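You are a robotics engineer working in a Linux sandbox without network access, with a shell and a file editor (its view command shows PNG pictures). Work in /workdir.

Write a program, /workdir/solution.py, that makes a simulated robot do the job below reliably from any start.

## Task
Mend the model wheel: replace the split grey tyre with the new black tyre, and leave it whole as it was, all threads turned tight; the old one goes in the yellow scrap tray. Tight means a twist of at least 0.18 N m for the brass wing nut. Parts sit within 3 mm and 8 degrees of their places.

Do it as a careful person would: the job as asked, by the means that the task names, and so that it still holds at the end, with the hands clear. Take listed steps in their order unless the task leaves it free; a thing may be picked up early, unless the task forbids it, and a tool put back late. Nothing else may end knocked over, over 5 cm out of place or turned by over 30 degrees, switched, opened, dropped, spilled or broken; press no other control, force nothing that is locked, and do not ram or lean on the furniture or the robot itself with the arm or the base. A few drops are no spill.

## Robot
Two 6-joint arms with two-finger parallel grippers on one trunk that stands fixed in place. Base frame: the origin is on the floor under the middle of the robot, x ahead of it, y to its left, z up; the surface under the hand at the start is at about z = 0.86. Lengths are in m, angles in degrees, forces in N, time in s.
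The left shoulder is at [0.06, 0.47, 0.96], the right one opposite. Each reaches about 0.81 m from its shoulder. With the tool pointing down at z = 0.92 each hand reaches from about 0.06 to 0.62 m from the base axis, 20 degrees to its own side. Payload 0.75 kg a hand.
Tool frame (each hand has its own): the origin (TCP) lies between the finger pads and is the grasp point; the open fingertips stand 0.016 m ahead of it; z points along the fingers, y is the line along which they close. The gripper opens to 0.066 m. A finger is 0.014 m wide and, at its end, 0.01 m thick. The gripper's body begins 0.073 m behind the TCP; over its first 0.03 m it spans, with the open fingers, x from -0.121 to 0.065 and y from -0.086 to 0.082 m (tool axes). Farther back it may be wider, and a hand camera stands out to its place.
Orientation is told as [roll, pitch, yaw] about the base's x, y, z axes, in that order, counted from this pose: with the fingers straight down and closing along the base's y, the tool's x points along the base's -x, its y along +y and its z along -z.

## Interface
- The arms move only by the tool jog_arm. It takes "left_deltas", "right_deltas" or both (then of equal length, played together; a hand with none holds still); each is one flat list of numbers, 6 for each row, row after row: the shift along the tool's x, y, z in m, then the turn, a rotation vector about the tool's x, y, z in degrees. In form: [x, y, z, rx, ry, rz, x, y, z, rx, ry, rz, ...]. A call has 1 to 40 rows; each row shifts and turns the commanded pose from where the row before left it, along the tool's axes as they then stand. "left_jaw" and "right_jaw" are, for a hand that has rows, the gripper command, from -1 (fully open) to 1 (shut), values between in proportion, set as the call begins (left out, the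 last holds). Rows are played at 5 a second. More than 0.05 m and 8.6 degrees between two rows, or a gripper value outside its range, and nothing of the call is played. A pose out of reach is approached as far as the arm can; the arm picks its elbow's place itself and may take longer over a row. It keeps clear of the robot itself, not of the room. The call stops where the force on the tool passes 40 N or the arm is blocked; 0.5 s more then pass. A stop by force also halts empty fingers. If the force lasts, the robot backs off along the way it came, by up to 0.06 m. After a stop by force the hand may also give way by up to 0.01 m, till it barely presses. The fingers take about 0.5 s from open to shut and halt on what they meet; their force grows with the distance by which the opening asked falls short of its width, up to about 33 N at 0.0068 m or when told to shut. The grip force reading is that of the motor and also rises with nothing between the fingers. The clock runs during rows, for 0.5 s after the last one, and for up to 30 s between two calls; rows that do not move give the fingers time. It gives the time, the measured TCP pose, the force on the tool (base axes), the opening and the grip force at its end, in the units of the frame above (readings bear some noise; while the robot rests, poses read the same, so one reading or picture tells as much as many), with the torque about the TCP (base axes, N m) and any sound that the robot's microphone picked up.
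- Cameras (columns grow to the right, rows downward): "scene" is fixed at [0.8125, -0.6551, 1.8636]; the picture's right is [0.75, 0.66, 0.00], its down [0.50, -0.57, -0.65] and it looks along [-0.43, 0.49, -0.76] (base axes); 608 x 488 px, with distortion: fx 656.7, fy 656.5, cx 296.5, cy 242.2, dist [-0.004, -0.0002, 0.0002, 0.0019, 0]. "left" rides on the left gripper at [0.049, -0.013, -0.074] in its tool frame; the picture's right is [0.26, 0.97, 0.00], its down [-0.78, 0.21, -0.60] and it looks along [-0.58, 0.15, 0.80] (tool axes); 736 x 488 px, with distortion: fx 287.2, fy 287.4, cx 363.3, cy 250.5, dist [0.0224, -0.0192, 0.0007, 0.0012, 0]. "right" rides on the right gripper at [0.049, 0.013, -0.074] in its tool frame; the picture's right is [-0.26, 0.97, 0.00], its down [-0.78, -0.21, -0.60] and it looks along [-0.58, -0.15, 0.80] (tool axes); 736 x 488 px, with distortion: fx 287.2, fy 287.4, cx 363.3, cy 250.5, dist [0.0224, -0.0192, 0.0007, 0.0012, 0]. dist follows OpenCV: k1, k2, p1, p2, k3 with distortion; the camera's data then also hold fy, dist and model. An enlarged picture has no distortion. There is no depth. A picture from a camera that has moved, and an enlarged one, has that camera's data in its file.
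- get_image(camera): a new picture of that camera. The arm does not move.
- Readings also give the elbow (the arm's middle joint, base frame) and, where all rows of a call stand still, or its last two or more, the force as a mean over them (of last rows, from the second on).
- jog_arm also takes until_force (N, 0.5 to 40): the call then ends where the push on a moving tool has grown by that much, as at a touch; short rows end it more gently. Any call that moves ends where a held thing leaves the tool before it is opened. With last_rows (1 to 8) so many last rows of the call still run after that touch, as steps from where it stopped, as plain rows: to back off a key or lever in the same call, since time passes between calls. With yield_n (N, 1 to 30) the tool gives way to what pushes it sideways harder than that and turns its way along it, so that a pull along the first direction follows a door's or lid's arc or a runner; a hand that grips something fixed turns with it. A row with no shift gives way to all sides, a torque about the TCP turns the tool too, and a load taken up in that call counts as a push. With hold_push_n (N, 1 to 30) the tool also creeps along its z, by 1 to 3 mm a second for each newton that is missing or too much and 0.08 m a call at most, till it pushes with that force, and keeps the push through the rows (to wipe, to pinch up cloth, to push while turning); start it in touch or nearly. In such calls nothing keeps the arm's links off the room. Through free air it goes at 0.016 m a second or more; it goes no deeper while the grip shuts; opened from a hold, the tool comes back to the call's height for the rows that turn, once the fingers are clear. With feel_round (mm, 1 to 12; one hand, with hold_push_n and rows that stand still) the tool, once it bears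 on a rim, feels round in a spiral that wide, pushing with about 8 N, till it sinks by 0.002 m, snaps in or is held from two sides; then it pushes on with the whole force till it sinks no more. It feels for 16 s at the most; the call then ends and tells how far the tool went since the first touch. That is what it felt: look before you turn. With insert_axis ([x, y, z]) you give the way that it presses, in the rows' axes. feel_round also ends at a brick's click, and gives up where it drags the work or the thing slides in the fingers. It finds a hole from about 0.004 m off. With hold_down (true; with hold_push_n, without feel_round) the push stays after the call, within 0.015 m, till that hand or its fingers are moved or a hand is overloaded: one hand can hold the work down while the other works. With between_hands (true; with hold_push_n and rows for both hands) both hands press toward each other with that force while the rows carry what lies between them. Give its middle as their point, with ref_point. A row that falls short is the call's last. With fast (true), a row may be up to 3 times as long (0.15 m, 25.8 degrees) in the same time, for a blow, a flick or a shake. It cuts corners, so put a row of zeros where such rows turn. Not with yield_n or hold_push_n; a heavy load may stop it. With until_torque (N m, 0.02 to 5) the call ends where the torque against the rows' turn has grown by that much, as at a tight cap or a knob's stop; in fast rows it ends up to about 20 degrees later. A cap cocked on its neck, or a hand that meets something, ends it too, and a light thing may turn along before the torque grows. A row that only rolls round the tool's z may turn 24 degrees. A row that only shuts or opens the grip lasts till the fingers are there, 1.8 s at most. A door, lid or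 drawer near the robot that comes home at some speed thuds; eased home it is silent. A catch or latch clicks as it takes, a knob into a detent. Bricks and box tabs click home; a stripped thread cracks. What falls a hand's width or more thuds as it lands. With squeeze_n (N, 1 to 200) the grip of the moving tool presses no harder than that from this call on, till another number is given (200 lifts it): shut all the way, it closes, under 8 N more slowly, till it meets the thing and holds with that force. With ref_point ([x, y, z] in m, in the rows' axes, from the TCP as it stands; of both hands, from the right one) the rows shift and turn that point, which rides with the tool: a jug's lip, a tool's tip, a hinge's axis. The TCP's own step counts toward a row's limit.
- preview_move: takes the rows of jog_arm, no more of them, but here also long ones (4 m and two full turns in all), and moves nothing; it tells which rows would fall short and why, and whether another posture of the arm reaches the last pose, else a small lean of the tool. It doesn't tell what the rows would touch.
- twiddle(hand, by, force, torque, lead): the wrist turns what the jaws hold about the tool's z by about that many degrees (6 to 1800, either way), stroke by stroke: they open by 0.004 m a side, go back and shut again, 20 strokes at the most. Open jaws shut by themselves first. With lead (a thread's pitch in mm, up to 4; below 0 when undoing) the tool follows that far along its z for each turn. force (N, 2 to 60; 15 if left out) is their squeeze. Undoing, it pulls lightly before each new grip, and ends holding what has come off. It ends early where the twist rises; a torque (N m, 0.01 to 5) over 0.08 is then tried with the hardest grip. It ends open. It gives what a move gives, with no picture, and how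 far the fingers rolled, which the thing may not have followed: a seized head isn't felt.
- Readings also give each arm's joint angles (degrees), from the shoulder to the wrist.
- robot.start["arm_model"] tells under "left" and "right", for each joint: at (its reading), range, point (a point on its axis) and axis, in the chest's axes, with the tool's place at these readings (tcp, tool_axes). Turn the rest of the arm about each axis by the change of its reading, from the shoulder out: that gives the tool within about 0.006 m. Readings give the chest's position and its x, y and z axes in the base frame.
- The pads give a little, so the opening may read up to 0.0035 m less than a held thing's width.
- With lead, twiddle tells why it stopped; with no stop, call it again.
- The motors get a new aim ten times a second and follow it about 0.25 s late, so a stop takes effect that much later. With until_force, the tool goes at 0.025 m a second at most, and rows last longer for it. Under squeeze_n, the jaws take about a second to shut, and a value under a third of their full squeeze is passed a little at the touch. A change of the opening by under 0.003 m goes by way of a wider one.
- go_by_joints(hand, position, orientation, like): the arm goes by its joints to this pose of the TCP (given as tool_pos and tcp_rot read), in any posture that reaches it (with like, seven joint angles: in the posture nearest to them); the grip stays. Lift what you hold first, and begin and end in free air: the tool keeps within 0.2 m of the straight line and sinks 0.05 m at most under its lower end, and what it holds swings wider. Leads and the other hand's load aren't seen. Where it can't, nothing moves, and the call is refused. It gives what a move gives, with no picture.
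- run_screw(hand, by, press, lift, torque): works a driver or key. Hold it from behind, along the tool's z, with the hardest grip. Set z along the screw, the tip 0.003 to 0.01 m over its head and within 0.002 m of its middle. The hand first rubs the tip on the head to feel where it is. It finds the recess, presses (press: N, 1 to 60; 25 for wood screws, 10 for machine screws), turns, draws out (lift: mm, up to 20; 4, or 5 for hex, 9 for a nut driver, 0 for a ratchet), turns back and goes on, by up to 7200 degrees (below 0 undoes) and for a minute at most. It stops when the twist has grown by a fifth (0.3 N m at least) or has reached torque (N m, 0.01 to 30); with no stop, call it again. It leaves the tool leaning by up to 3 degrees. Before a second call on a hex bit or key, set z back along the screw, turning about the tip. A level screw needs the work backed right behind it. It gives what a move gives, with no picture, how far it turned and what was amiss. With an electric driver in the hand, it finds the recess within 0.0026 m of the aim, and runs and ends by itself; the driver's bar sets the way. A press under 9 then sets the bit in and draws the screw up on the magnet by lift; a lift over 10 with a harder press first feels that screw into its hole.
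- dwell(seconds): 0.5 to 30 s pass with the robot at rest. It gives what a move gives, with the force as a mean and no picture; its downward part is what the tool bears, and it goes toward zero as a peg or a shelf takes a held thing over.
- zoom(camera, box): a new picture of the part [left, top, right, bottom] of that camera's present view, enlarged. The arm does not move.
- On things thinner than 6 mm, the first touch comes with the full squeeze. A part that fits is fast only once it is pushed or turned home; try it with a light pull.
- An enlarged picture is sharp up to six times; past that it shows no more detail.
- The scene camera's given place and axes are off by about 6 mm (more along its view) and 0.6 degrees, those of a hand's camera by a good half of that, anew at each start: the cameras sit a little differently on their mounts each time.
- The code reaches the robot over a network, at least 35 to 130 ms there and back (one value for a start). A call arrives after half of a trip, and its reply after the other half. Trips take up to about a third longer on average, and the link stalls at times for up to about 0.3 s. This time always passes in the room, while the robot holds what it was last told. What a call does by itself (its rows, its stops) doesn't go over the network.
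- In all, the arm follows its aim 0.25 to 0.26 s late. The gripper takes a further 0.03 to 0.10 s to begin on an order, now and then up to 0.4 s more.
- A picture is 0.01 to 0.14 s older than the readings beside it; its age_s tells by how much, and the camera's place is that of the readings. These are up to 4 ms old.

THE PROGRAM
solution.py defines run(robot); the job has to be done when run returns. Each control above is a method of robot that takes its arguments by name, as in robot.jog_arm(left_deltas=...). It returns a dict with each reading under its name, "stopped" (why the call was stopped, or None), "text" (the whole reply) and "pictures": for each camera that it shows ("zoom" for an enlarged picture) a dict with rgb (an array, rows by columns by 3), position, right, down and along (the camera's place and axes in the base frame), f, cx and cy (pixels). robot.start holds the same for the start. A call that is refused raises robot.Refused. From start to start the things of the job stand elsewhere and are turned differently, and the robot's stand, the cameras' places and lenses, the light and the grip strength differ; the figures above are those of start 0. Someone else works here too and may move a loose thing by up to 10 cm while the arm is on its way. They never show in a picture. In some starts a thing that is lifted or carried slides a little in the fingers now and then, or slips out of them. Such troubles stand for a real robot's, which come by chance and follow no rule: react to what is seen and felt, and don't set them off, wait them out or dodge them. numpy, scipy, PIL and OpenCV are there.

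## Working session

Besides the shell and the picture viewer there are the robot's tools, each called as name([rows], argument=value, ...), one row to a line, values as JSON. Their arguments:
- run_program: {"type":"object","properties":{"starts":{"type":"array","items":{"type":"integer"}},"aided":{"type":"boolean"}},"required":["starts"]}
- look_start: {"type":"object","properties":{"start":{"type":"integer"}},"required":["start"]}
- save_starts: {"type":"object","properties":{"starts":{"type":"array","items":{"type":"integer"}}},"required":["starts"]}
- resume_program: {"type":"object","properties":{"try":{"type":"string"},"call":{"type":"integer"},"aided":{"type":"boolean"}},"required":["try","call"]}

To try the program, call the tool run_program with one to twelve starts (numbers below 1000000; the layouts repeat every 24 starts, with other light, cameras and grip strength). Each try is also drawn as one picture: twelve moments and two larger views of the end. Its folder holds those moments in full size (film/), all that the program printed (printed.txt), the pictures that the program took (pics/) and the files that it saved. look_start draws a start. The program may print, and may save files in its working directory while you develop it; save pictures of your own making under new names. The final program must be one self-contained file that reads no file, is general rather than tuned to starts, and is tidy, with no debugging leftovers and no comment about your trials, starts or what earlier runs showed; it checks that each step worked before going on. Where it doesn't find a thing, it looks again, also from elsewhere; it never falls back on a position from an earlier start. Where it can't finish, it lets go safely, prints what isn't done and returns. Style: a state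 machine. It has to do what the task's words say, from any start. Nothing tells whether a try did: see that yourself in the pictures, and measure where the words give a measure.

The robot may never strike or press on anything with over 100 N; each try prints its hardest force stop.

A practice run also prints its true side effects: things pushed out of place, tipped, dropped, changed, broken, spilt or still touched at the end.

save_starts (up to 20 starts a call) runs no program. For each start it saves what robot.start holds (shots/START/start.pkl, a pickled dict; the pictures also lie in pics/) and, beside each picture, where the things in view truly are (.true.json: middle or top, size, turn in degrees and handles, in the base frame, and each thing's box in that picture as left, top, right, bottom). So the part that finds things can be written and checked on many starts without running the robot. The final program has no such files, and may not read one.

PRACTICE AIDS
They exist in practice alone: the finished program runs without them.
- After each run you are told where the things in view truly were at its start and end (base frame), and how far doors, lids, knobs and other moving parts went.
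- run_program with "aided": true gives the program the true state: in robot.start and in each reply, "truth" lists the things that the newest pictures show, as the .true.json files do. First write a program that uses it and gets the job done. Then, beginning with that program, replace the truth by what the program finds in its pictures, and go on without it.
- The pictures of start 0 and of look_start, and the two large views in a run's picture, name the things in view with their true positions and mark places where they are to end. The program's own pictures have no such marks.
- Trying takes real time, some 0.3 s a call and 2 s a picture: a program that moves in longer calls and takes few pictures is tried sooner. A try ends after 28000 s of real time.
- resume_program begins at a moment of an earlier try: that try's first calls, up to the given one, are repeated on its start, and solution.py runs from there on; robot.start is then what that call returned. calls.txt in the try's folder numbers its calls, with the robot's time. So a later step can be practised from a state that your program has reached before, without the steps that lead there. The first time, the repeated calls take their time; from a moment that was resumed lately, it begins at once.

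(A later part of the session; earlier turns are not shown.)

```bash
cd /workdir && cat src/b_vision.py
```

```text
class Pose:
    """Where a part is: the middle of its foot, and its axes."""

    def __init__(self, place, axes=np.eye(3)):
        self.place, self.axes = np.asarray(place, float), axes

    def __mul__(self, other):
        return Pose(self.carry(other.place), self.axes @ other.axes)

    def inverse(self):
        return Pose(-self.axes.T @ self.place, self.axes.T)

    def carry(self, points):
        return self.place + np.asarray(points) @ self.axes.T

    @property
    def tilt(self):
        return angle_between(self.axes[:, 2], UP)

    @property
    def yaw(self):
        return bearing(self.axes[:, 0])


class View:
    """An undistorted picture with the pose of its camera; white is how that camera shows the table."""

    def __init__(self, picture, white, arm=None):
        self.rgb, self.arm = picture['rgb'], arm
        self.f, self.middle = picture['f'], np.array([picture['cx'], picture['cy']])
        self.size = np.array(self.rgb.shape[1::-1])
        self.place = np.array(picture['position'])
        self.axes = np.c_[picture['right'], picture['down'], picture['along']]
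        if arm:
            self.reading = arm.now()
            self.correct()
        self.white = white * np.clip(white_of(self.rgb)[1] / white[1], 0.8, 1.1)
        self.colour = (cv2.GaussianBlur(self.rgb.astype(np.float32), (0, 0), 0.7) + 2) / self.white.astype(np.float32)
        self.tone = cv2.GaussianBlur(np.log(self.colour + 0.1), (0, 0), 0.8)

    def correct(self, error=None):
        error = self.arm.error if error is None else error
        self.tool = Pose(*self.arm.pose(self.reading, error))
        self.place = self.tool.carry(self.arm.lens_place + error[9:12])
        self.axes = self.tool.axes @ turn(error[12:15]) @ self.arm.lens_axes

    def project(self, points):
        seen = (np.asarray(points) - self.place) @ self.axes
        return self.middle + self.f * seen[..., :2] / np.maximum(seen[..., 2:], 1e-3)

    def on_level(self, pixels, z):
        pixels = np.asarray(pixels, float)
        rays = np.concatenate([(pixels - self.middle) / self.f, np.ones(pixels.shape[:-1] + (1,))], axis=-1) @ self.axes.T
        return self.place + rays * (z - self.place[2]) / rays[..., 2:]

    def scale(self, point):
        """Pixels to a metre at this point."""
        return self.f / max((point - self.place) @ self.axes[:, 2], 0.02)

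    def shows(self, pixels):
        return np.all((pixels > 2) & (pixels < self.size - 3), axis=-1)

    @cached_property
    def masks(self):
        r, g, b = self.colour.transpose(2, 0, 1)
        light, dim = np.maximum(np.maximum(r, g), b), np.minimum(np.minimum(r, g), b)
        plain = light < 1.6 * dim
        bluish = plain & (g < 0.95) & (b > 1.07 * r)
        return {'red': (r > 1.55 * b) & (r > 1.7 * g),
                'yellow': (b < 0.66 * g) & (r < 1.7 * g),
                'black': plain & (g < 0.53),
                'grey': bluish & (g > 0.42),
                'rubber': bluish | plain & (g < 0.39),
                'silver': plain & (light > 0.3),
                'table': (light > 0.55) & (light < 1.2 * dim)}

    @cached_property
    def slopes(self):
        return [cv2.Sobel(self.tone, cv2.CV_32F, *way, scale=1 / 8) for way in ((1, 0), (0, 1))]

    @cached_property
    def edge_maps(self):
        """At half size, for eight directions: how clearly the colour steps across that direction."""
        small = cv2.resize(self.tone, None, fx=0.5, fy=0.5, interpolation=cv2.INTER_AREA)
        dx, dy = (cv2.Sobel(small, cv2.CV_32F, *way, scale=1 / 8) for way in ((1, 0), (0, 1)))
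        steps = [np.linalg.norm(dx * np.cos(angle) + dy * np.sin(angle), axis=2) for angle in np.arange(8) * np.pi / 8]
        clear = [np.maximum(steps[k] - 1.5 * steps[k - 4], 0).astype(np.float32) for k in range(8)]
        return [cv2.GaussianBlur(c / (c + 0.04), (0, 0), 0.8) for c in clear]


class Shape:
    """A part made of tubes round its z axis and of convex slabs, with the edges that show on it; given in mm."""

    def __init__(self, colour, tubes, circles, slabs=(), faces=(), symmetry=0):
        self.colour, self.symmetry = colour, symmetry
        self.tubes = np.array(tubes) / 1000
        self.slabs = [ConvexHull(np.vstack(slab) / 1000).equations for slab in slabs]
        curves = [self.circle(*circle) for circle in circles]
        for slab in slabs:
            curves += [self.line(side[k - 1], side[k]) for side in slab for k in range(len(side))]
            curves += [self.line(*pair) for pair in zip(*slab)]
        self.points, self.tangents = (np.vstack(column) for column in zip(*curves))
        self.skin = np.vstack([self.circle(*face)[0] for face in faces])
        self.middle = UP * self.points[:, 2].max() / 2
        self.radius = np.linalg.norm(self.points - self.middle, axis=1).max()

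    @staticmethod
    def circle(radius, z, x=0, y=0):
        ways = np.array([along(angle) for angle in np.linspace(0, 360, int(12 + 2 * radius), endpoint=False)])
        return (ways * radius + [x, y, z]) / 1000, np.cross(UP, ways)

    @staticmethod
    def line(start, end):
        way = np.subtract(end, start)
        count = int(np.ceil(np.sqrt(np.linalg.norm(way))) + 1)
        return (start + np.outer((np.arange(count) + 0.5) / count, way)) / 1000, np.tile(way / np.linalg.norm(way), (count, 1))

    def hides(self, points, eye):
        ways = (eye - points) / np.linalg.norm(eye - points, axis=1)[:, None]
        probes = points[:, None] + ways[:, None] * (0.0006 * np.arange(1, 28) ** 1.4)[:, None]
        r, z, margin = np.hypot(probes[..., 0], probes[..., 1]), probes[..., 2], 0.0002
        inside = np.zeros(r.shape, bool)
        for bore, outer, low, high in self.tubes:
            inside |= (r > bore + margin) & (r < outer - margin) & (z > low + margin) & (z < high - margin)
        for planes in self.slabs:
            inside |= (probes @ planes[:, :3].T + planes[:, 3]).max(axis=-1) < -margin
        return inside.any(axis=1)

    def outline(self, view, pose):
        """The edge points in sight, their pixels, and the directions across the edges there."""
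        pixels = view.project(pose.carry(self.points))
        ways = view.project(pose.carry(self.points + 1e-4 * self.tangents)) - pixels
        normals = ways[:, ::-1] * [1, -1] / (np.linalg.norm(ways, axis=1)[:, None] + 1e-9)
        seen = view.shows(pixels) & ~self.hides(self.points, pose.inverse().carry(view.place))
        return self.points[seen], pixels[seen], normals[seen]

    def skin_pixels(self, view, pose):
        pixels = view.project(pose.carry(self.skin))
        return pixels[view.shows(pixels) & ~self.hides(self.skin, pose.inverse().carry(view.place))]


def wing(side):
    profile = [(6.5, 2.6), (14.2, 6.3), (17, 12.2), (16.2, 16.8), (10.5, 16.8), (6.5, 10)]
    return [[(side * x, y, z) for x, z in profile] for y in (-1.5, 1.5)]


NUT = Shape('yellow', [(3.5, 7, 0, 10)], [(6.9, 0.2), (6.9, 10), (3.7, 0.2), (3.7, 10)], [wing(1), wing(-1)],
            [(5.3, 0), (5.3, 10), (7, 7), (1, 17, 13.5), (1, 17, -13.5)], symmetry=180)
RING = Shape('red', [(3.7, 21, 0, 8)], [(20.9, 0.2), (20.9, 7.7), (3.8, 0.2), (3.8, 7.8)], faces=[(13, 0), (13, 8)])
TYRE = Shape('rubber', [(15.4, 27, 1, 23), (16.3, 26, 0, 24)],
             [(15.4, 23), (15.4, 1), (16.3, 23.8), (16.3, 0.2), (28.9, 22.6), (28.9, 1.4)], faces=[(22, 24), (22, 0)])
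RIM = Shape('silver', [(-1, 21, 0, 4), (-1, 15, 4, 26.5), (-1, 13.5, 26, 28), (-1, 3, 27, 42)],
            [(21, 0), (21, 4), (15, 4), (15, 26.5), (13.5, 28), (3, 28), (2.25, 43)], faces=[(18, 4), (9, 28)])
WHEEL = Shape('red', [(-1, 29, 34, 58), (-1, 21, 57, 66), (3.5, 7, 65, 76)],
              [(20.9, 58.2), (20.9, 65.7), (6.9, 76), (3.7, 76)] + [(3.5, 7, x, y) for x in (-27, 27) for y in (-27, 27)],
              faces=[(13, 66)], symmetry=90)


def sample(image, pixels):
    pixels = pixels.astype(np.float32)
    return cv2.remap(image, pixels[..., 0], pixels[..., 1], cv2.INTER_LINEAR, borderMode=cv2.BORDER_REPLICATE)


def edges_near(view, shape, pose, reach):
    """For each edge point in sight: the clearest edge of the picture within reach across it."""
    points, pixels, normals = shape.outline(view, pose)
    if not len(points):
        return points, pixels, normals, np.zeros(0)
    width = max(2.0, reach * view.scale(pose.place))
    offsets = np.arange(-int(width) - 2, int(width) + 3)
    dx, dy = (sample(slope, pixels[:, None] + offsets[:, None] * normals[:, None]) for slope in view.slopes)
    nx, ny = normals.T[..., None, None]
    step = np.linalg.norm(dx * nx + dy * ny, axis=2)
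    clear = np.maximum(step - 1.5 * np.linalg.norm(dy * nx - dx * ny, axis=2), 0)[:, 1:-1]
    peak = (step[:, 1:-1] >= step[:, :-2]) & (step[:, 1:-1] > step[:, 2:])
    worth = peak * clear / (clear + 0.025) * np.exp(-(offsets[1:-1] / width) ** 2)
    rows, best = np.arange(len(points)), worth.argmax(axis=1)
    before, top, after = (step[rows, best + k] for k in range(3))
    found = offsets[best + 1] + np.clip((after - before) / (2 * (2 * top - before - after) + 1e-9), -0.5, 0.5)
    return points, pixels + found[:, None] * normals, normals, worth[rows, best]


def tinted(view, shape, pose, colour):
    """From 0.2 to 1: how much of the part's faces shows this colour."""
    skin = shape.skin_pixels(view, pose).astype(int)
    return min(1.0, 0.2 + view.masks[colour][skin[:, 1], skin[:, 0]].sum() / max(len(skin), 5))


def likeness(views, shape, pose):
    """From 0 to 1: how well the pictures bear out a part at this pose, by edges of all directions and by colour."""
    marks = []
    for view in views:
        _, _, normals, worth = edges_near(view, shape, pose, 0.0004)
        spread = np.linalg.eigvalsh(normals.T @ (normals * worth[:, None]))[0] / (worth.sum() + 1e-9)
        framed = view.shows(view.project(pose.carry(shape.points))).mean()
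        marks.append(worth.sum() / max(len(worth), 30) * np.clip(spread / 0.15, 0, 1) * min(1.0, framed / 0.8)
                     * tinted(view, shape, pose, shape.colour))
    return float(np.mean(marks))


def slide(view, shape, pose, reach):
    """The best shift of the part's outline over the picture: its mark and its pixels."""
    _, pixels, normals = shape.outline(view, pose)
    skin = shape.skin_pixels(view, pose)
    if len(pixels) < 20 or not len(skin):
        return 0.0, np.zeros(2)
    span = int(min(reach * view.scale(pose.place) / 2, 120)) + 1
    painted = cv2.resize(view.masks[shape.colour].astype(np.float32), None, fx=0.5, fy=0.5, interpolation=cv2.INTER_AREA)
    maps = [np.pad(m, span) for m in view.edge_maps + [painted]]

    def mean_over(spots, layers):
        return sum(maps[k][v:v + 2 * span + 1, u:u + 2 * span + 1] for (u, v), k in zip((spots / 2).astype(int), layers)) / len(spots)

    directions = np.round(np.arctan2(normals[:, 1], normals[:, 0]) * 8 / np.pi).astype(int) % 8
    marks = mean_over(pixels, directions) * np.minimum(1.0, 0.2 + mean_over(skin, [8] * len(skin)))
    v, u = np.unravel_index(marks.argmax(), marks.shape)
    return float(marks[v, u]), 2.0 * np.array([u - span, v - span])


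def solve(misses, start, rounds=4):
    """Gauss-Newton with a unit prior; misses gives pixel misses and their weights, and far ones count less."""
    x = start.copy()
    for _ in range(rounds):
        miss, weight = misses(x)
        jacobian = np.array([misses(x + 1e-3 * step)[0] - miss for step in np.eye(len(x))]).T / 1e-3
        weight = weight / (1 + (miss / max(1.0, 2 * np.sqrt(np.average(np.minimum(miss ** 2, 100), weights=weight + 1e-9)) / 2)) ** 2)
        x -= np.linalg.solve(jacobian.T @ (jacobian * weight[:, None]) + np.eye(len(x)), jacobian.T @ (miss * weight) + x)
    return x


def refine(views, shape, pose, slack, frame=np.eye(3), reaches=(0.002, 0.0012, 0.0007, 0.0005)):
    """Fit the pose to the edges; slack is the doubt along (mm) and about (degrees) the frame's axes."""
    doubt, middle = np.r_[np.array(slack[:3]) / 1000, np.radians(slack[3:])], pose.carry(shape.middle)

    def moved(x):
        axes = turn(frame @ (x * doubt)[3:]) @ pose.axes
        return Pose(middle + frame @ (x * doubt)[:3] - axes @ shape.middle, axes)

    def misses(x):
        now = moved(x)
        miss = [((view.project(now.carry(hit[0])) - hit[1]) * hit[2]).sum(axis=1) for view, hit in zip(views, hits)]
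        return np.concatenate(miss), 0.5 * np.concatenate([hit[3] for hit in hits])

    x = np.zeros(6)
    for reach in reaches:
        hits = [edges_near(view, shape, moved(x), reach) for view in views]
        if sum(len(hit[0]) for hit in hits):
            x = solve(misses, x, 2)
    return moved(x)


def match(views, shape, guesses, reach, slack, frame=np.eye(3), keep=3):
    """The pose that fits best, found from these guesses within reach of them, and its likeness."""
    view, ranked = views[0], []
    for guess in guesses:
        mark, shift = slide(view, shape, guess, reach)
        middle = guess.carry(shape.middle)
        ranked.append((mark, Pose(guess.place + view.on_level(view.project(middle) + shift, middle[2]) - middle, guess.axes)))
    starts = [pose for _, pose in sorted(ranked, key=lambda entry: -entry[0])[:keep]]
    best = max((refine(views, shape, pose, slack, frame) for pose in starts), key=lambda pose: likeness(views, shape, pose))
    best = refine(views, shape, best, slack, frame, (0.001, 0.0007, 0.0005))
    record(views, shape, best)  #D
    return best, likeness(views, shape, best)


def tip_corners(view):
    return view.tool.carry([[0.0083, side * view.reading.gap / 2, 0.016] for side in (-1, 1)])


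def find_tips(views):
    """The pixels of the fingertips' corners, from pictures of one box with different backgrounds."""
    view = views[0]
    light = np.max([v.colour.max(axis=2) for v in views], axis=0)
    dark = cv2.morphologyEx((light < 0.62).astype(np.uint8), cv2.MORPH_OPEN, np.ones((2, 2), np.uint8))
    labels = cv2.connectedComponents(dark, connectivity=4)[1]
    found = []
    for side, corner in zip((-1, 1), tip_corners(view)):
        shifts = np.array([[0, 0, 0], [1, 0, 0], [0, -side, 0], [-2, 2 * side, -14]]) / 1000
        pixel, ahead, inward, body = view.project(corner + shifts @ view.tool.axes.T)
        way = sum((end - pixel) / np.linalg.norm(end - pixel) for end in (ahead, inward))
        u, v = np.clip(body, 0, view.size - 1).astype(int)
        spots = np.argwhere((labels == labels[v, u]) & (dark > 0))[:, ::-1]
        spots = spots[np.linalg.norm(spots - pixel, axis=1) < 0.016 * view.scale(corner)]
        if not len(spots):
            return None
        found.append(spots[np.argsort(spots @ way)[-3:]].mean(axis=0))
    return np.array(found)


def adjust(arm, views, hits, pose, tips=None):
    """Find the arm's errors from the edges, in several pictures, of a part at this pose."""
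    doubt = np.r_[np.radians([1.0, 1.0, 1.0, 3, 3, 2.5]), 0.012, 0.012, 0.003, [0.004] * 3, np.radians([0.4] * 3)]

    def misses(x):
        miss, weight = [], []
        for view, (points, pixels, normals, worth) in zip(views, hits):
            view.correct(x * doubt)
            miss.append(((view.project(pose.carry(points)) - pixels) * normals).sum(axis=1))
            weight.append(0.5 * worth)
        if tips is not None:
            miss.append((views[0].project(tip_corners(views[0])) - tips).ravel() / 5)
            weight.append(np.full(4, 100.0))
        return np.concatenate(miss), np.concatenate(weight)

    arm.error = solve(misses, arm.error / doubt, 5) * doubt
    for view in views:
        view.correct()


class Chart:
    """The table round a place, seen from straight above."""
    CELL = 0.002

    def __init__(self, centre, reach):
        self.corner = np.asarray(centre[:2]) - reach
        steps = np.arange(int(2 * reach / self.CELL)) * self.CELL
        self.places = self.corner + np.stack(np.meshgrid(steps, steps, indexing='ij'), axis=-1)

    def painted(self, view, colour, z):
        pixels = view.project(np.dstack([self.places, np.full(self.places.shape[:2], z)]))
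        return sample(view.masks[colour].astype(np.float32), pixels) * view.shows(pixels)

    def disc(self, radius):
        count = int(radius / self.CELL)
        inside = np.hypot(*np.mgrid[-count:count + 1, -count:count + 1]) <= radius / self.CELL
        return inside.astype(np.float32)

    def patches(self, view, colour, z, radius, count=4):
        """The likeliest places of a patch of this colour and size, with their marks."""
        painted = self.painted(view, colour, z)
        discs = [self.disc(size) for size in (radius, 1.35 * radius, 1.35 * radius + 0.012)]
        inner, near, outer = (cv2.filter2D(painted, -1, disc, borderType=cv2.BORDER_CONSTANT) for disc in discs)
        marks = inner / discs[0].sum() - 1.5 * (outer - near) / (discs[2].sum() - discs[1].sum())
        found = []
        for _ in range(count):
            cell = np.unravel_index(marks.argmax(), marks.shape)
            found.append((at(self.places[cell], z), float(marks[cell])))
            marks[np.linalg.norm(self.places - self.places[cell], axis=-1) < 1.35 * radius + 0.01] = -1
        return found

    def square(self, views, colour, z, side):
        """The pose of a square patch of this colour on the table, and how much of it shows."""
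        signs = np.clip(sum(self.painted(view, colour, z) - self.painted(view, 'table', z) for view in views), -1, 1)
        count = int(0.72 * side / self.CELL)
        grid, found = np.mgrid[-count:count + 1, -count:count + 1].transpose(1, 2, 0) * self.CELL, []
        for yaw in range(0, 90, 5):
            inside = (np.abs(grid @ spin(yaw)[:2, :2]).max(axis=-1) < side / 2).astype(np.float32)
            marks = cv2.filter2D(signs, -1, inside / inside.sum(), borderType=cv2.BORDER_CONSTANT)
            found.append((Pose(at(self.places[marks > marks.max() - 0.02].mean(axis=0), TABLE), spin(yaw)), marks.max()))
        return max(found, key=lambda entry: entry[1])

    def survey(self, views, ignore=None):
        """Note how much bare table lies round each cell; ignore is the middle and radius of a part."""
        bare = np.max([self.painted(view, 'table', TABLE) for view in views], axis=0) > 0.5
        if ignore:
            bare |= np.linalg.norm(self.places - ignore[0][:2], axis=-1) < ignore[1]
        bare = cv2.morphologyEx(bare.astype(np.uint8), cv2.MORPH_CLOSE, np.ones((3, 3), np.uint8))
        self.room = cv2.distanceTransform(np.pad(bare, 1), cv2.DIST_L2, 5)[1:-1, 1:-1] * self.CELL
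        return self

    def room_at(self, places):
        cells = np.clip((np.asarray(places)[..., :2] - self.corner) / self.CELL, 0, len(self.room) - 1).astype(int)
        return self.room[cells[..., 0], cells[..., 1]]
```

```bash
cd /workdir && sed -n 1,380p src/c_job.py
```

```text
Grasp = namedtuple('Grasp', 'place axes opening width')
FINGER_GRID = np.array(list(product((-1, 0, 1), (-1, 1), (0, 1), np.arange(8) * 0.01))).T
GRIPPER_BODY = np.array([point for xs, half, z in (((-0.03, 0.03), 0.086, -0.07), ((0.04, 0.065), 0.03, -0.063), ((-0.121, -0.06), 0.025, -0.1))
                         for point in product(np.linspace(*xs, 5), np.linspace(-half, half, int(half / 0.006) + 1), [z])])


def fingers(place, axes, gap):
    """Points on the fingers, which grow wider and thicker from their tips up."""
    x, y, outer, back = FINGER_GRID
    return place + np.c_[x * (0.007 + 0.38 * back), y * (gap / 2 + outer * (0.010 + 0.3 * back)), 0.016 - back] @ axes.T


def solid(points):
    """The planes that bound these points and all that is under them."""
    return ConvexHull(np.vstack([points, points * [1, 1, 0] + 0.8 * UP])).equations


class Part:
    """A loose thing. The fingers open to `opening` for it and close on `width`, at `handle` over its foot.

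    Its foot meets the axle at the height `entry` and is home at `seat`; `lies` are the other ways in which it can rest.
    `tint` is the colour that tells it from a part of the same shape.
    """

    def __init__(self, name, shape, width, opening, handle, entry, seat, lies, tint=None):
        self.name, self.shape, self.width, self.opening, self.tint = name, shape, width, opening, tint
        self.handle, self.entry, self.seat = handle, entry, seat
        self.lies = [turn([np.radians(tilt), 0, 0]) @ spin(roll) for tilt, roll in lies]
        self.height = 2 * shape.middle[2]
        self.radius = np.hypot(*shape.points[:, :2].T).max()
        self.pose = None

    def lowest(self, pose):
        return pose.carry(self.shape.points)[:, 2].min()

    def rests(self, place, levels, awkward=False):
        """The poses in which it may lie at a place."""
        ways = [spin(yaw) for yaw in range(0, self.shape.symmetry or 1, 10)]
        ways += [spin(yaw) @ lie for lie in self.lies * awkward for yaw in range(0, 360, 15)]
        return [Pose(at(place - axes @ self.shape.middle, level - self.lowest(Pose(np.zeros(3), axes))), axes)
                for axes in ways for level in levels]

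    def near(self, pose):
        """The poses to try round one in which it should be."""
        yaws = range(-30, 31, 10) if self.shape.symmetry else [0]
        return [Pose(pose.place + rise * UP, spin(yaw) @ pose.axes) for yaw in yaws for rise in (0, -0.003, 0.003)]

    def grip(self):
        """Width, opening and handle as it lies now: a wing nut that has fallen over is taken by the tips of its wings."""
        if self.shape is NUT and self.pose.tilt > 45:
            return 0.033, 0.052, 0.013
        return self.width, self.opening, self.handle

    def yaws(self):
        """The yaws of the hand that close the fingers squarely on it."""
        if self.shape is NUT:
            return self.pose.yaw + np.array([0, 180]) + 90 * (self.pose.tilt > 45)
        if self.pose.tilt > 8:
            return bearing(self.pose.axes[:, 2]) + np.array([0, 180])
        return np.arange(0, 360, 15)

    def grasps(self, loose):
        """The ways to take it as it lies. A loose grasp, whose width is unknown, only serves to move it into the open."""
        width, opening, handle = self.grip()
        middle, points = self.pose.carry(self.shape.middle if loose else handle * UP), self.pose.carry(self.shape.points)
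        floors = [max(TABLE, points[:, 2].min())] + [PLATE] * (loose and points[:, 2].min() < PLATE < points[:, 2].max() - 0.004)
        for yaw, lean, floor in product(range(0, 360, 15) if loose else self.yaws(), range(-28, 41, 4), floors):
            axes = pointing_down(yaw, lean)
            place = middle - 0.010 * axes[:, 2]
            place += UP * max(0.0, floor + 0.0015 - fingers(place, axes, 0.0)[:, 2].min())
            span = 2 * np.abs((points - middle) @ axes[:, 1]).max()
            if not loose:
                yield Grasp(place, axes, opening, width), angle_between(self.pose.axes[:, 2], -axes[:, 2]) + 0.2 * abs(lean)
            elif span < 0.061:
                yield Grasp(place, axes, min(0.066, span + 0.012), None), 0.3 * abs(lean) + 2000 * (floor - floors[0])


class Job:
    TRAVEL = 0.985
    CLEAR = 0.948
    TIGHT = 0.33
    BLOCKED = 1000

    def __init__(self, robot):
        self.link = Link(robot)
        self.arms = [Arm(self.link, side, robot.start) for side in ('left', 'right')]
        first = robot.start['pictures']['scene']['rgb']
        self.scene_size, self.scene_white = np.array(first.shape[1::-1]), white_of(first)
        propped = [(12, 0), (24, 0), (40, 0)]
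        self.nut = Part('wing nut', NUT, 0.014, 0.040, 0.009, 0.933, 0.926, [(180, 0), (90, 19), (90, -19)])
        self.ring = Part('bead ring', RING, 0.042, 0.051, 0.0075, 0.933, 0.918, propped)
        self.old_tyre = Part('grey tyre', TYRE, 0.058, 0.066, 0.012, 0.918, 0.894, propped + [(90, 0)], 'grey')
        self.new_tyre = Part('black tyre', TYRE, 0.058, 0.066, 0.012, 0.918, 0.894, propped + [(90, 0)], 'black')
        self.rim = Part('rim', RIM, 0.030, 0.050, 0.021, 0.897, 0.890, propped)
        self.parts = self.nut, self.ring, self.old_tyre, self.new_tyre, self.rim
        self.main = self.busy = self.axle = self.stand = self.tray = self.overview = None
        self.part = self.held = self.width = None
        self.calibrated, self.binned, self.refitted, self.tight = [], False, False, False

    # Seeing

    def scene(self, point=None, radius=None):
        """A picture from the fixed camera: all of its view, or the ball round a point."""
        size = self.scene_size
        half, middle = size / 2, size / 2
        if point is not None:
            half = half * np.clip(2 * radius * self.overview.scale(point) / size[1], 1 / 6, 1)
            middle = np.clip(self.overview.project(point), half, size - half)
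        box = [int(round(v)) for v in np.r_[middle - half, middle + half]]
        view = View(self.link.call('zoom', camera='scene', box=box)['pictures']['zoom'], self.scene_white)
        if point is None:
            self.overview = view
        return view

    def close_up(self, arm, part, pose, margin):
        """A picture of a part's place, from this hand or, with none, from the fixed camera."""
        middle, radius = pose.carry(part.shape.middle), part.shape.radius + margin
        return arm.look(arm.box_round(ball(middle, radius))) if arm else self.scene(middle, radius)

    def spot(self, arm, part, reach=0.012):
        """Look closely at a part that should be lying about where it was last known to be."""
        self.part = part
        view = self.close_up(arm, part, part.pose, reach)
        part.pose, mark = match([view], part.shape, part.near(part.pose), reach, [3, 3, 3, 3, 3, 8])
        if mark < 0.3:
            raise Mishap(f'the {part.name} is not as it should be')

    def leads(self, part, afar):
        """Where a lost part may be: the camera that shows it, the place and the levels. Goes on to other viewpoints."""
        arm, chart = self.main, Chart(self.axle, 0.34)

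        def on_table(eye):
            view = eye.look() if eye else self.scene()
            patches = chart.patches(view, part.shape.colour, TABLE + part.height / 2, part.radius / 2 + part.width / 4)
            return [(eye, place, [TABLE, TABLE + 0.006]) for place, mark in patches if mark > 0.15]

        for roll in [None] * afar + [0, 120, -120]:
            if roll is not None:
                yaw = arm.azimuth(self.axle) + roll
                self.travel(arm, at(self.axle - 0.02 * along(yaw), 1.0), pointing_down(yaw))
                yield arm, self.axle, np.arange(min(part.seat, 0.918), part.entry + 0.003, 0.004)
                yield from on_table(arm)
            self.park(self.busy)
            yield from on_table(None)

    def locate(self, part, afar=False):
        """The pose of a part. If that isn't known, it is looked for: first on the axle, or first from afar."""
        self.part, best = part, 0.3
        twins = [tyre.pose for tyre in (self.old_tyre, self.new_tyre) if tyre.pose and part.tint]
        if part.pose is None:
            for eye, place, levels in self.leads(part, afar):
                view = self.close_up(eye, part, Pose(at(place, np.mean(levels))), 0.03)
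                pose, mark = match([view], part.shape, part.rests(place, levels, True), 0.025, [3, 3, 3, 4, 4, 8], keep=8)
                mark *= tinted(view, part.shape, pose, part.tint) if part.tint and pose.tilt < 20 else 1
                if mark > best and all(np.linalg.norm(pose.place - twin.place) > 0.015 for twin in twins):
                    part.pose, best = pose, mark
                if best > 0.38:
                    break
        if part.pose is None:
            raise Mishap(f'the {part.name} is not to be found')
        return part.pose

    def see_tray(self, views):
        self.tray, mark = Chart(self.axle, 0.34).square(views, 'yellow', TABLE + 0.018, 0.12)
        note('tray', rel(self.tray.place), self.tray.yaw, mark, true_of('tray') and rel(true_of('tray')['centre'] + DBG['off']))  #D
        if mark < 0.25:
            self.tray = None
            raise Mishap('the scrap tray is not to be seen')

    def on_axle(self, part):
        pose = self.locate(part)
        return apart(pose.place, self.axle) < 0.04 and part.lowest(pose) > 0.88

    def seated(self, part):
        pose = self.locate(part)
        return apart(pose.place, self.axle) < 0.004 and abs(pose.place[2] - part.seat) < 0.003 and pose.tilt < 5

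    def check_grip(self, arm):
        if not -0.006 < arm.now().gap - self.width < 0.002:
            raise Mishap(f'the {self.part.name} is not well in the hand')

    def in_hand(self, arm):
        """See how the part sits in the fingers; the angle between its axis and theirs."""
        self.check_grip(arm)
        view = self.close_up(arm, self.part, Pose(*arm.pose()) * self.held, 0.008)
        guesses = [view.tool * Pose([0, 0, dz], turn([0, np.radians(pitch), 0])) * self.held
                   for dz in (0, -0.003, 0.003, 0.006) for pitch in (0, -8, 8, -16, 16)]
        pose, mark = match([view], self.part.shape, guesses, 0.008, [3, 1, 3, 3, 6, 10], view.tool.axes)
        if mark < 0.25:
            raise Mishap(f'the {self.part.name} is not seen in the hand')
        self.held = view.tool.inverse() * pose
        note('held', self.part.name, self.held.place * 1000, np.degrees(self.held.axes[:2, 2]), self.held.yaw)  #D
        return angle_between(self.held.axes[:, 2], -UP)

    def ground(self, part):
        """What is round about, but for this part: a chart of the bare table, and the solids that are known."""
        ignore = None if self.held else (part.pose.carry(part.shape.middle), part.radius + 0.008)
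        chart = Chart(self.axle, 0.34).survey([self.scene(), self.busy.look()], ignore)
        square = np.array(list(product((-1, 1), (-1, 1), [0])))
        things = [self.stand.carry(square * half + (top - TABLE) * UP) for half, top in ((0.036, PLATE), (0.009, 0.897))]
        things += [other.pose.carry(other.shape.points[::3]) for other in self.parts if other.pose and other is not part]
        if self.tray:
            wall = square * [0.002, 0.06, 0] + [0.059, 0, 0.024]
            things += [self.tray.carry(wall @ spin(side).T) for side in range(0, 360, 90)]
        support = TABLE if self.held else part.lowest(part.pose) + 0.004
        return chart, [solid(points) for points in things if points[:, 2].max() > support]

    # Moving

    @staticmethod
    def rise(arm, height):
        for _ in range(4):
            place, axes = arm.pose()
            if place[2] > height - 0.006:
                break
            arm.move(*arm.reachable(at(place, height + 0.004), axes), step=0.02)

    def park(self, arm):
        self.rise(arm, 1.04)
        arm.move(np.array([0.30, 0.42 * arm.outward, 1.10]), pointing_down(0))

    def travel(self, arm, place, axes=None):
        """Go to a pose by way of a height that clears the wheel, with the other arm out of the way."""
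        if self.busy not in (None, arm):
            self.park(self.busy)
        self.busy = arm
        axes = pointing_down(arm.azimuth(place)) if axes is None else axes
        here, here_axes = arm.pose()
        if apart(here, place) > 0.02 or angle_between(axes[:, 1], here_axes[:, 1]) > 20:
            self.rise(arm, self.TRAVEL)
            arm.move(*arm.reachable(at(place, max(place[2], self.TRAVEL + 0.004)), axes), step=0.025)
        arm.move(*arm.reachable(place, axes), step=0.02)

    def clear_over(self, top, height, by_wheel):
        """The place this high over a thing's top; next to the wheel it is no lower than the given level."""
        return at(top, max(top[2] + height, by_wheel * (apart(top, self.axle) < 0.1)))

    def calibrate(self, arm, shape, pose, coarse=None):
        """Learn how far the hand and its camera are from where they are read, by rolling the hand over a part."""
        coarse, coarse_pose = coarse or (shape, pose)
        top = pose.carry(2 * shape.middle)
        hover, views, hits, box = self.clear_over(top, 0.045, 0.975), [], [], None
        arm.error = np.zeros(15)
        self.travel(arm, hover + 0.035 * UP)
        for roll in (0, 90, -90, -165):
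            for _ in range(2):
                arm.move(*arm.reachable(hover, pointing_down(arm.azimuth(hover) + roll)))
            if box is None:
                tips = Pose(*arm.pose()).carry([[0.01, side * 0.04, 0.016] for side in (-1, 1)])
                box = arm.box_round(np.vstack([ball(top - 0.02 * UP, 0.055), tips]))
            view = arm.look(box)
            guesses = [Pose(coarse_pose.place + rise * UP, coarse_pose.axes) for rise in np.arange(-3, 4) * 0.004]
            seen, mark = match([view], coarse, guesses, 0.035, [4, 4, 8, 5, 5, 0.1])
            if mark > 0.25:
                views.append(view)
                hits.append(edges_near(view, coarse, seen, 0.0005))
                adjust(arm, views, hits, coarse_pose)
        tips = find_tips(views) if len(views) > 2 else None
        if tips is not None:
            adjust(arm, views, hits, coarse_pose, tips)
            for reach in (0.002, 0.001, 0.0005):
                adjust(arm, views, [edges_near(view, shape, pose, reach) for view in views], pose, tips)
            note('cal', np.degrees(arm.error[:6]), arm.error[6:12] * 1000, np.degrees(arm.error[12:]), likeness(views, shape, pose))  #D
            [record([view], shape, pose) for view in views]  #D
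        if tips is None or likeness(views, shape, pose) < 0.3:
            arm.error = np.zeros(15)
            raise Mishap('the hand cannot be set true')
        self.calibrated.append(arm)

    # Handling

    def awkwardness(self, arm, place, axes, gaps, ground):
        """What speaks against this pose of the hand, in degrees of lean: crowded fingers and a strained wrist."""
        chart, solids = ground
        points = np.vstack([fingers(place, axes, gap) for gap in gaps] + [place + GRIPPER_BODY @ axes.T])
        points = points[points[:, 2] < 0.955]
        clear = min([(points @ planes[:, :3].T + planes[:, 3]).max(axis=1).min() for planes in solids], default=1.0)
        room = (chart.room_at(points) + 10 * np.maximum(points[:, 2] - 0.885, 0)).min()
        roll = abs(wrap(yaw_of(axes) - arm.azimuth(place)))
        inward = angle_between(axes[:, 2], along(arm.azimuth(place))) - 90
        return (self.BLOCKED * (clear < 0.001) + 3000 * max(0, 0.008 - clear) + 2000 * max(0, 0.012 - room)
                + roll / 20 + 100 * (roll > 160) + 3 * max(0, inward - 10))

    def best_grasp(self, part, ground, costs, like=None):
        """The arm and the grasp that take this part best; costs holds the arms to choose from, with what speaks against each."""
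        for loose in (False, True):
            options = [(cost + costs[arm] + self.awkwardness(arm, grasp.place, grasp.axes, (grasp.opening, grasp.width or part.width), ground)
                        + (0 if like is None else 20 * np.linalg.norm(rotvec_of(grasp.axes @ like.T))), arm, grasp)
                       for grasp, cost in part.grasps(loose) for arm in costs
                       if arm.slack(*arm.above(grasp.place, grasp.axes, 0.03)) > -0.003]
            cost, arm, grasp = min(options, key=lambda option: option[0], default=(self.BLOCKED, None, None))
            if cost < self.BLOCKED:
                note('grasp', part.name, arm.side, 'loose' * loose, 'roll', wrap(yaw_of(grasp.axes) - arm.azimuth(part.pose.place)), 'lean', np.degrees(-(spin(-arm.azimuth(grasp.place)) @ grasp.axes)[:2, 2]), 'cost', cost)  #D
                return arm, grasp
        raise Mishap(f'no hand can get at the {part.name}')

    def set_true(self, arm, near):
        """Calibrate the second arm on a round part that lies flat, as near to this place as may be."""
        flat = [part for part in (self.ring, self.old_tyre, self.new_tyre)
                if part.pose and part.pose.tilt < 8 and (part is self.ring or not self.on_axle(part))]
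        if not flat:
            raise Mishap('there is nothing to set the hand true by')
        self.part = min(flat, key=lambda part: apart(part.pose.place, near) + apart(part.pose.place, arm.shoulder))
        self.calibrate(arm, self.part.shape, self.part.pose)

    def go_over(self, arm, part, grasp):
        """Hover over a grasp, clear of the part; tells how high."""
        height = self.clear_over(at(grasp.place, part.pose.carry(part.shape.points)[:, 2].max()), 0.030, 0.955)[2] - grasp.place[2]
        self.travel(arm, *arm.above(grasp.place, grasp.axes, height))
        return height

    def take(self, part, takers):
        """Go over a part, look at it, close the fingers on it and lift it clear; the arm, and whether its grasp is square."""
        arms = [self.main] if self.on_axle(part) else self.arms
        ground = self.ground(part)
        arm, grasp = self.best_grasp(part, ground, {arm: 0 if arm in takers else 30 if arm in self.calibrated else 55 for arm in arms})
        if arm not in self.calibrated:
            self.set_true(arm, grasp.place)
        arm.open_to(0.066, 1)
        self.go_over(arm, part, grasp)
        self.spot(arm, part, 0.02)
        arm, grasp = self.best_grasp(part, ground, {arm: 0}, grasp.axes)
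        height = self.go_over(arm, part, grasp)
        arm.open_to(grasp.opening, 1)
        arm.approach(grasp.place, grasp.axes, height)
        if arm.creep(grasp.place, slack=0.002) > 0.004:
            raise Mishap(f'the fingers do not get down to the {part.name}')
        arm.centre(grasp.place, 0.0008)
        if grasp.width is None:
            part.pose = Pose(at(part.pose.carry(part.shape.middle), part.lowest(part.pose)))
        self.shut(arm, part, grasp.width)
        self.lift(arm)
        return arm, grasp.width is not None

    def shut(self, arm, part, width):
        arm.open_to(0, 5)
        self.part, self.width = part, width or arm.now().gap
        self.check_grip(arm)
        self.held = Pose(*arm.pose()).inverse() * part.pose

    def carried(self, arm):
        return Pose(*arm.pose()) * self.held

    def lift(self, arm):
        """Raise the held part: straight up the axle, or first out from under the wheel."""
        pose, (place, axes) = self.carried(arm), arm.pose()
        middle = pose.carry(self.part.shape.middle)
        overhung = self.part.radius + 0.034 - apart(middle, self.axle)
        if apart(pose.place, self.axle) < 0.015:
            arm.creep(at(pose.place, max(self.part.entry + 0.003, pose.place[2] + 0.002)), self.held.place, ease=0)
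        elif overhung > 0 and self.part.lowest(pose) < 0.88:
            arm.move(*arm.reachable(place + (overhung + 0.003) * along(bearing(middle - self.axle)) + 0.012 * UP, axes), step=0.008)
        self.rise(arm, arm.pose()[0][2] + 0.02)
        self.check_grip(arm)

    def standing(self, place, yaw):
        """The tool's pose that stands the held part at a place, as upright as the hand can lean."""
        axes = pointing_down(yaw)
        righted = rotvec_of(righting(axes @ self.held.axes[:, 2]))
        limit = np.radians(40 if righted @ axes[:, 1] < 0 else 28)
        axes = turn(righted * min(1.0, limit / (np.linalg.norm(righted) + 1e-9))) @ axes
        return place - axes @ self.held.place, axes

    def setting_down(self, arm, place, yaw):
        """A pose in reach at which the held part, or else a fingertip, meets the level of this place."""
        tool_place, axes = arm.reachable(*self.standing(place, yaw))
        pose = Pose(tool_place, axes) * self.held
        low = min(self.part.lowest(pose), fingers(tool_place, axes, self.width)[:, 2].min())
        return tool_place + place - at(pose.carry(self.part.shape.middle), low), axes

    def let_go(self, arm):
        part = self.part
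        part.pose, self.held = self.carried(arm), None
        arm.open_to(max(part.opening, self.width + 0.008), 4)
        self.rise(arm, arm.pose()[0][2] + part.height + 0.016)

    def put_down(self, arm, place, ground=None, look=True):
        """Set the held part down at a place and see how it came to rest; with no look, it has to be looked for again."""
```

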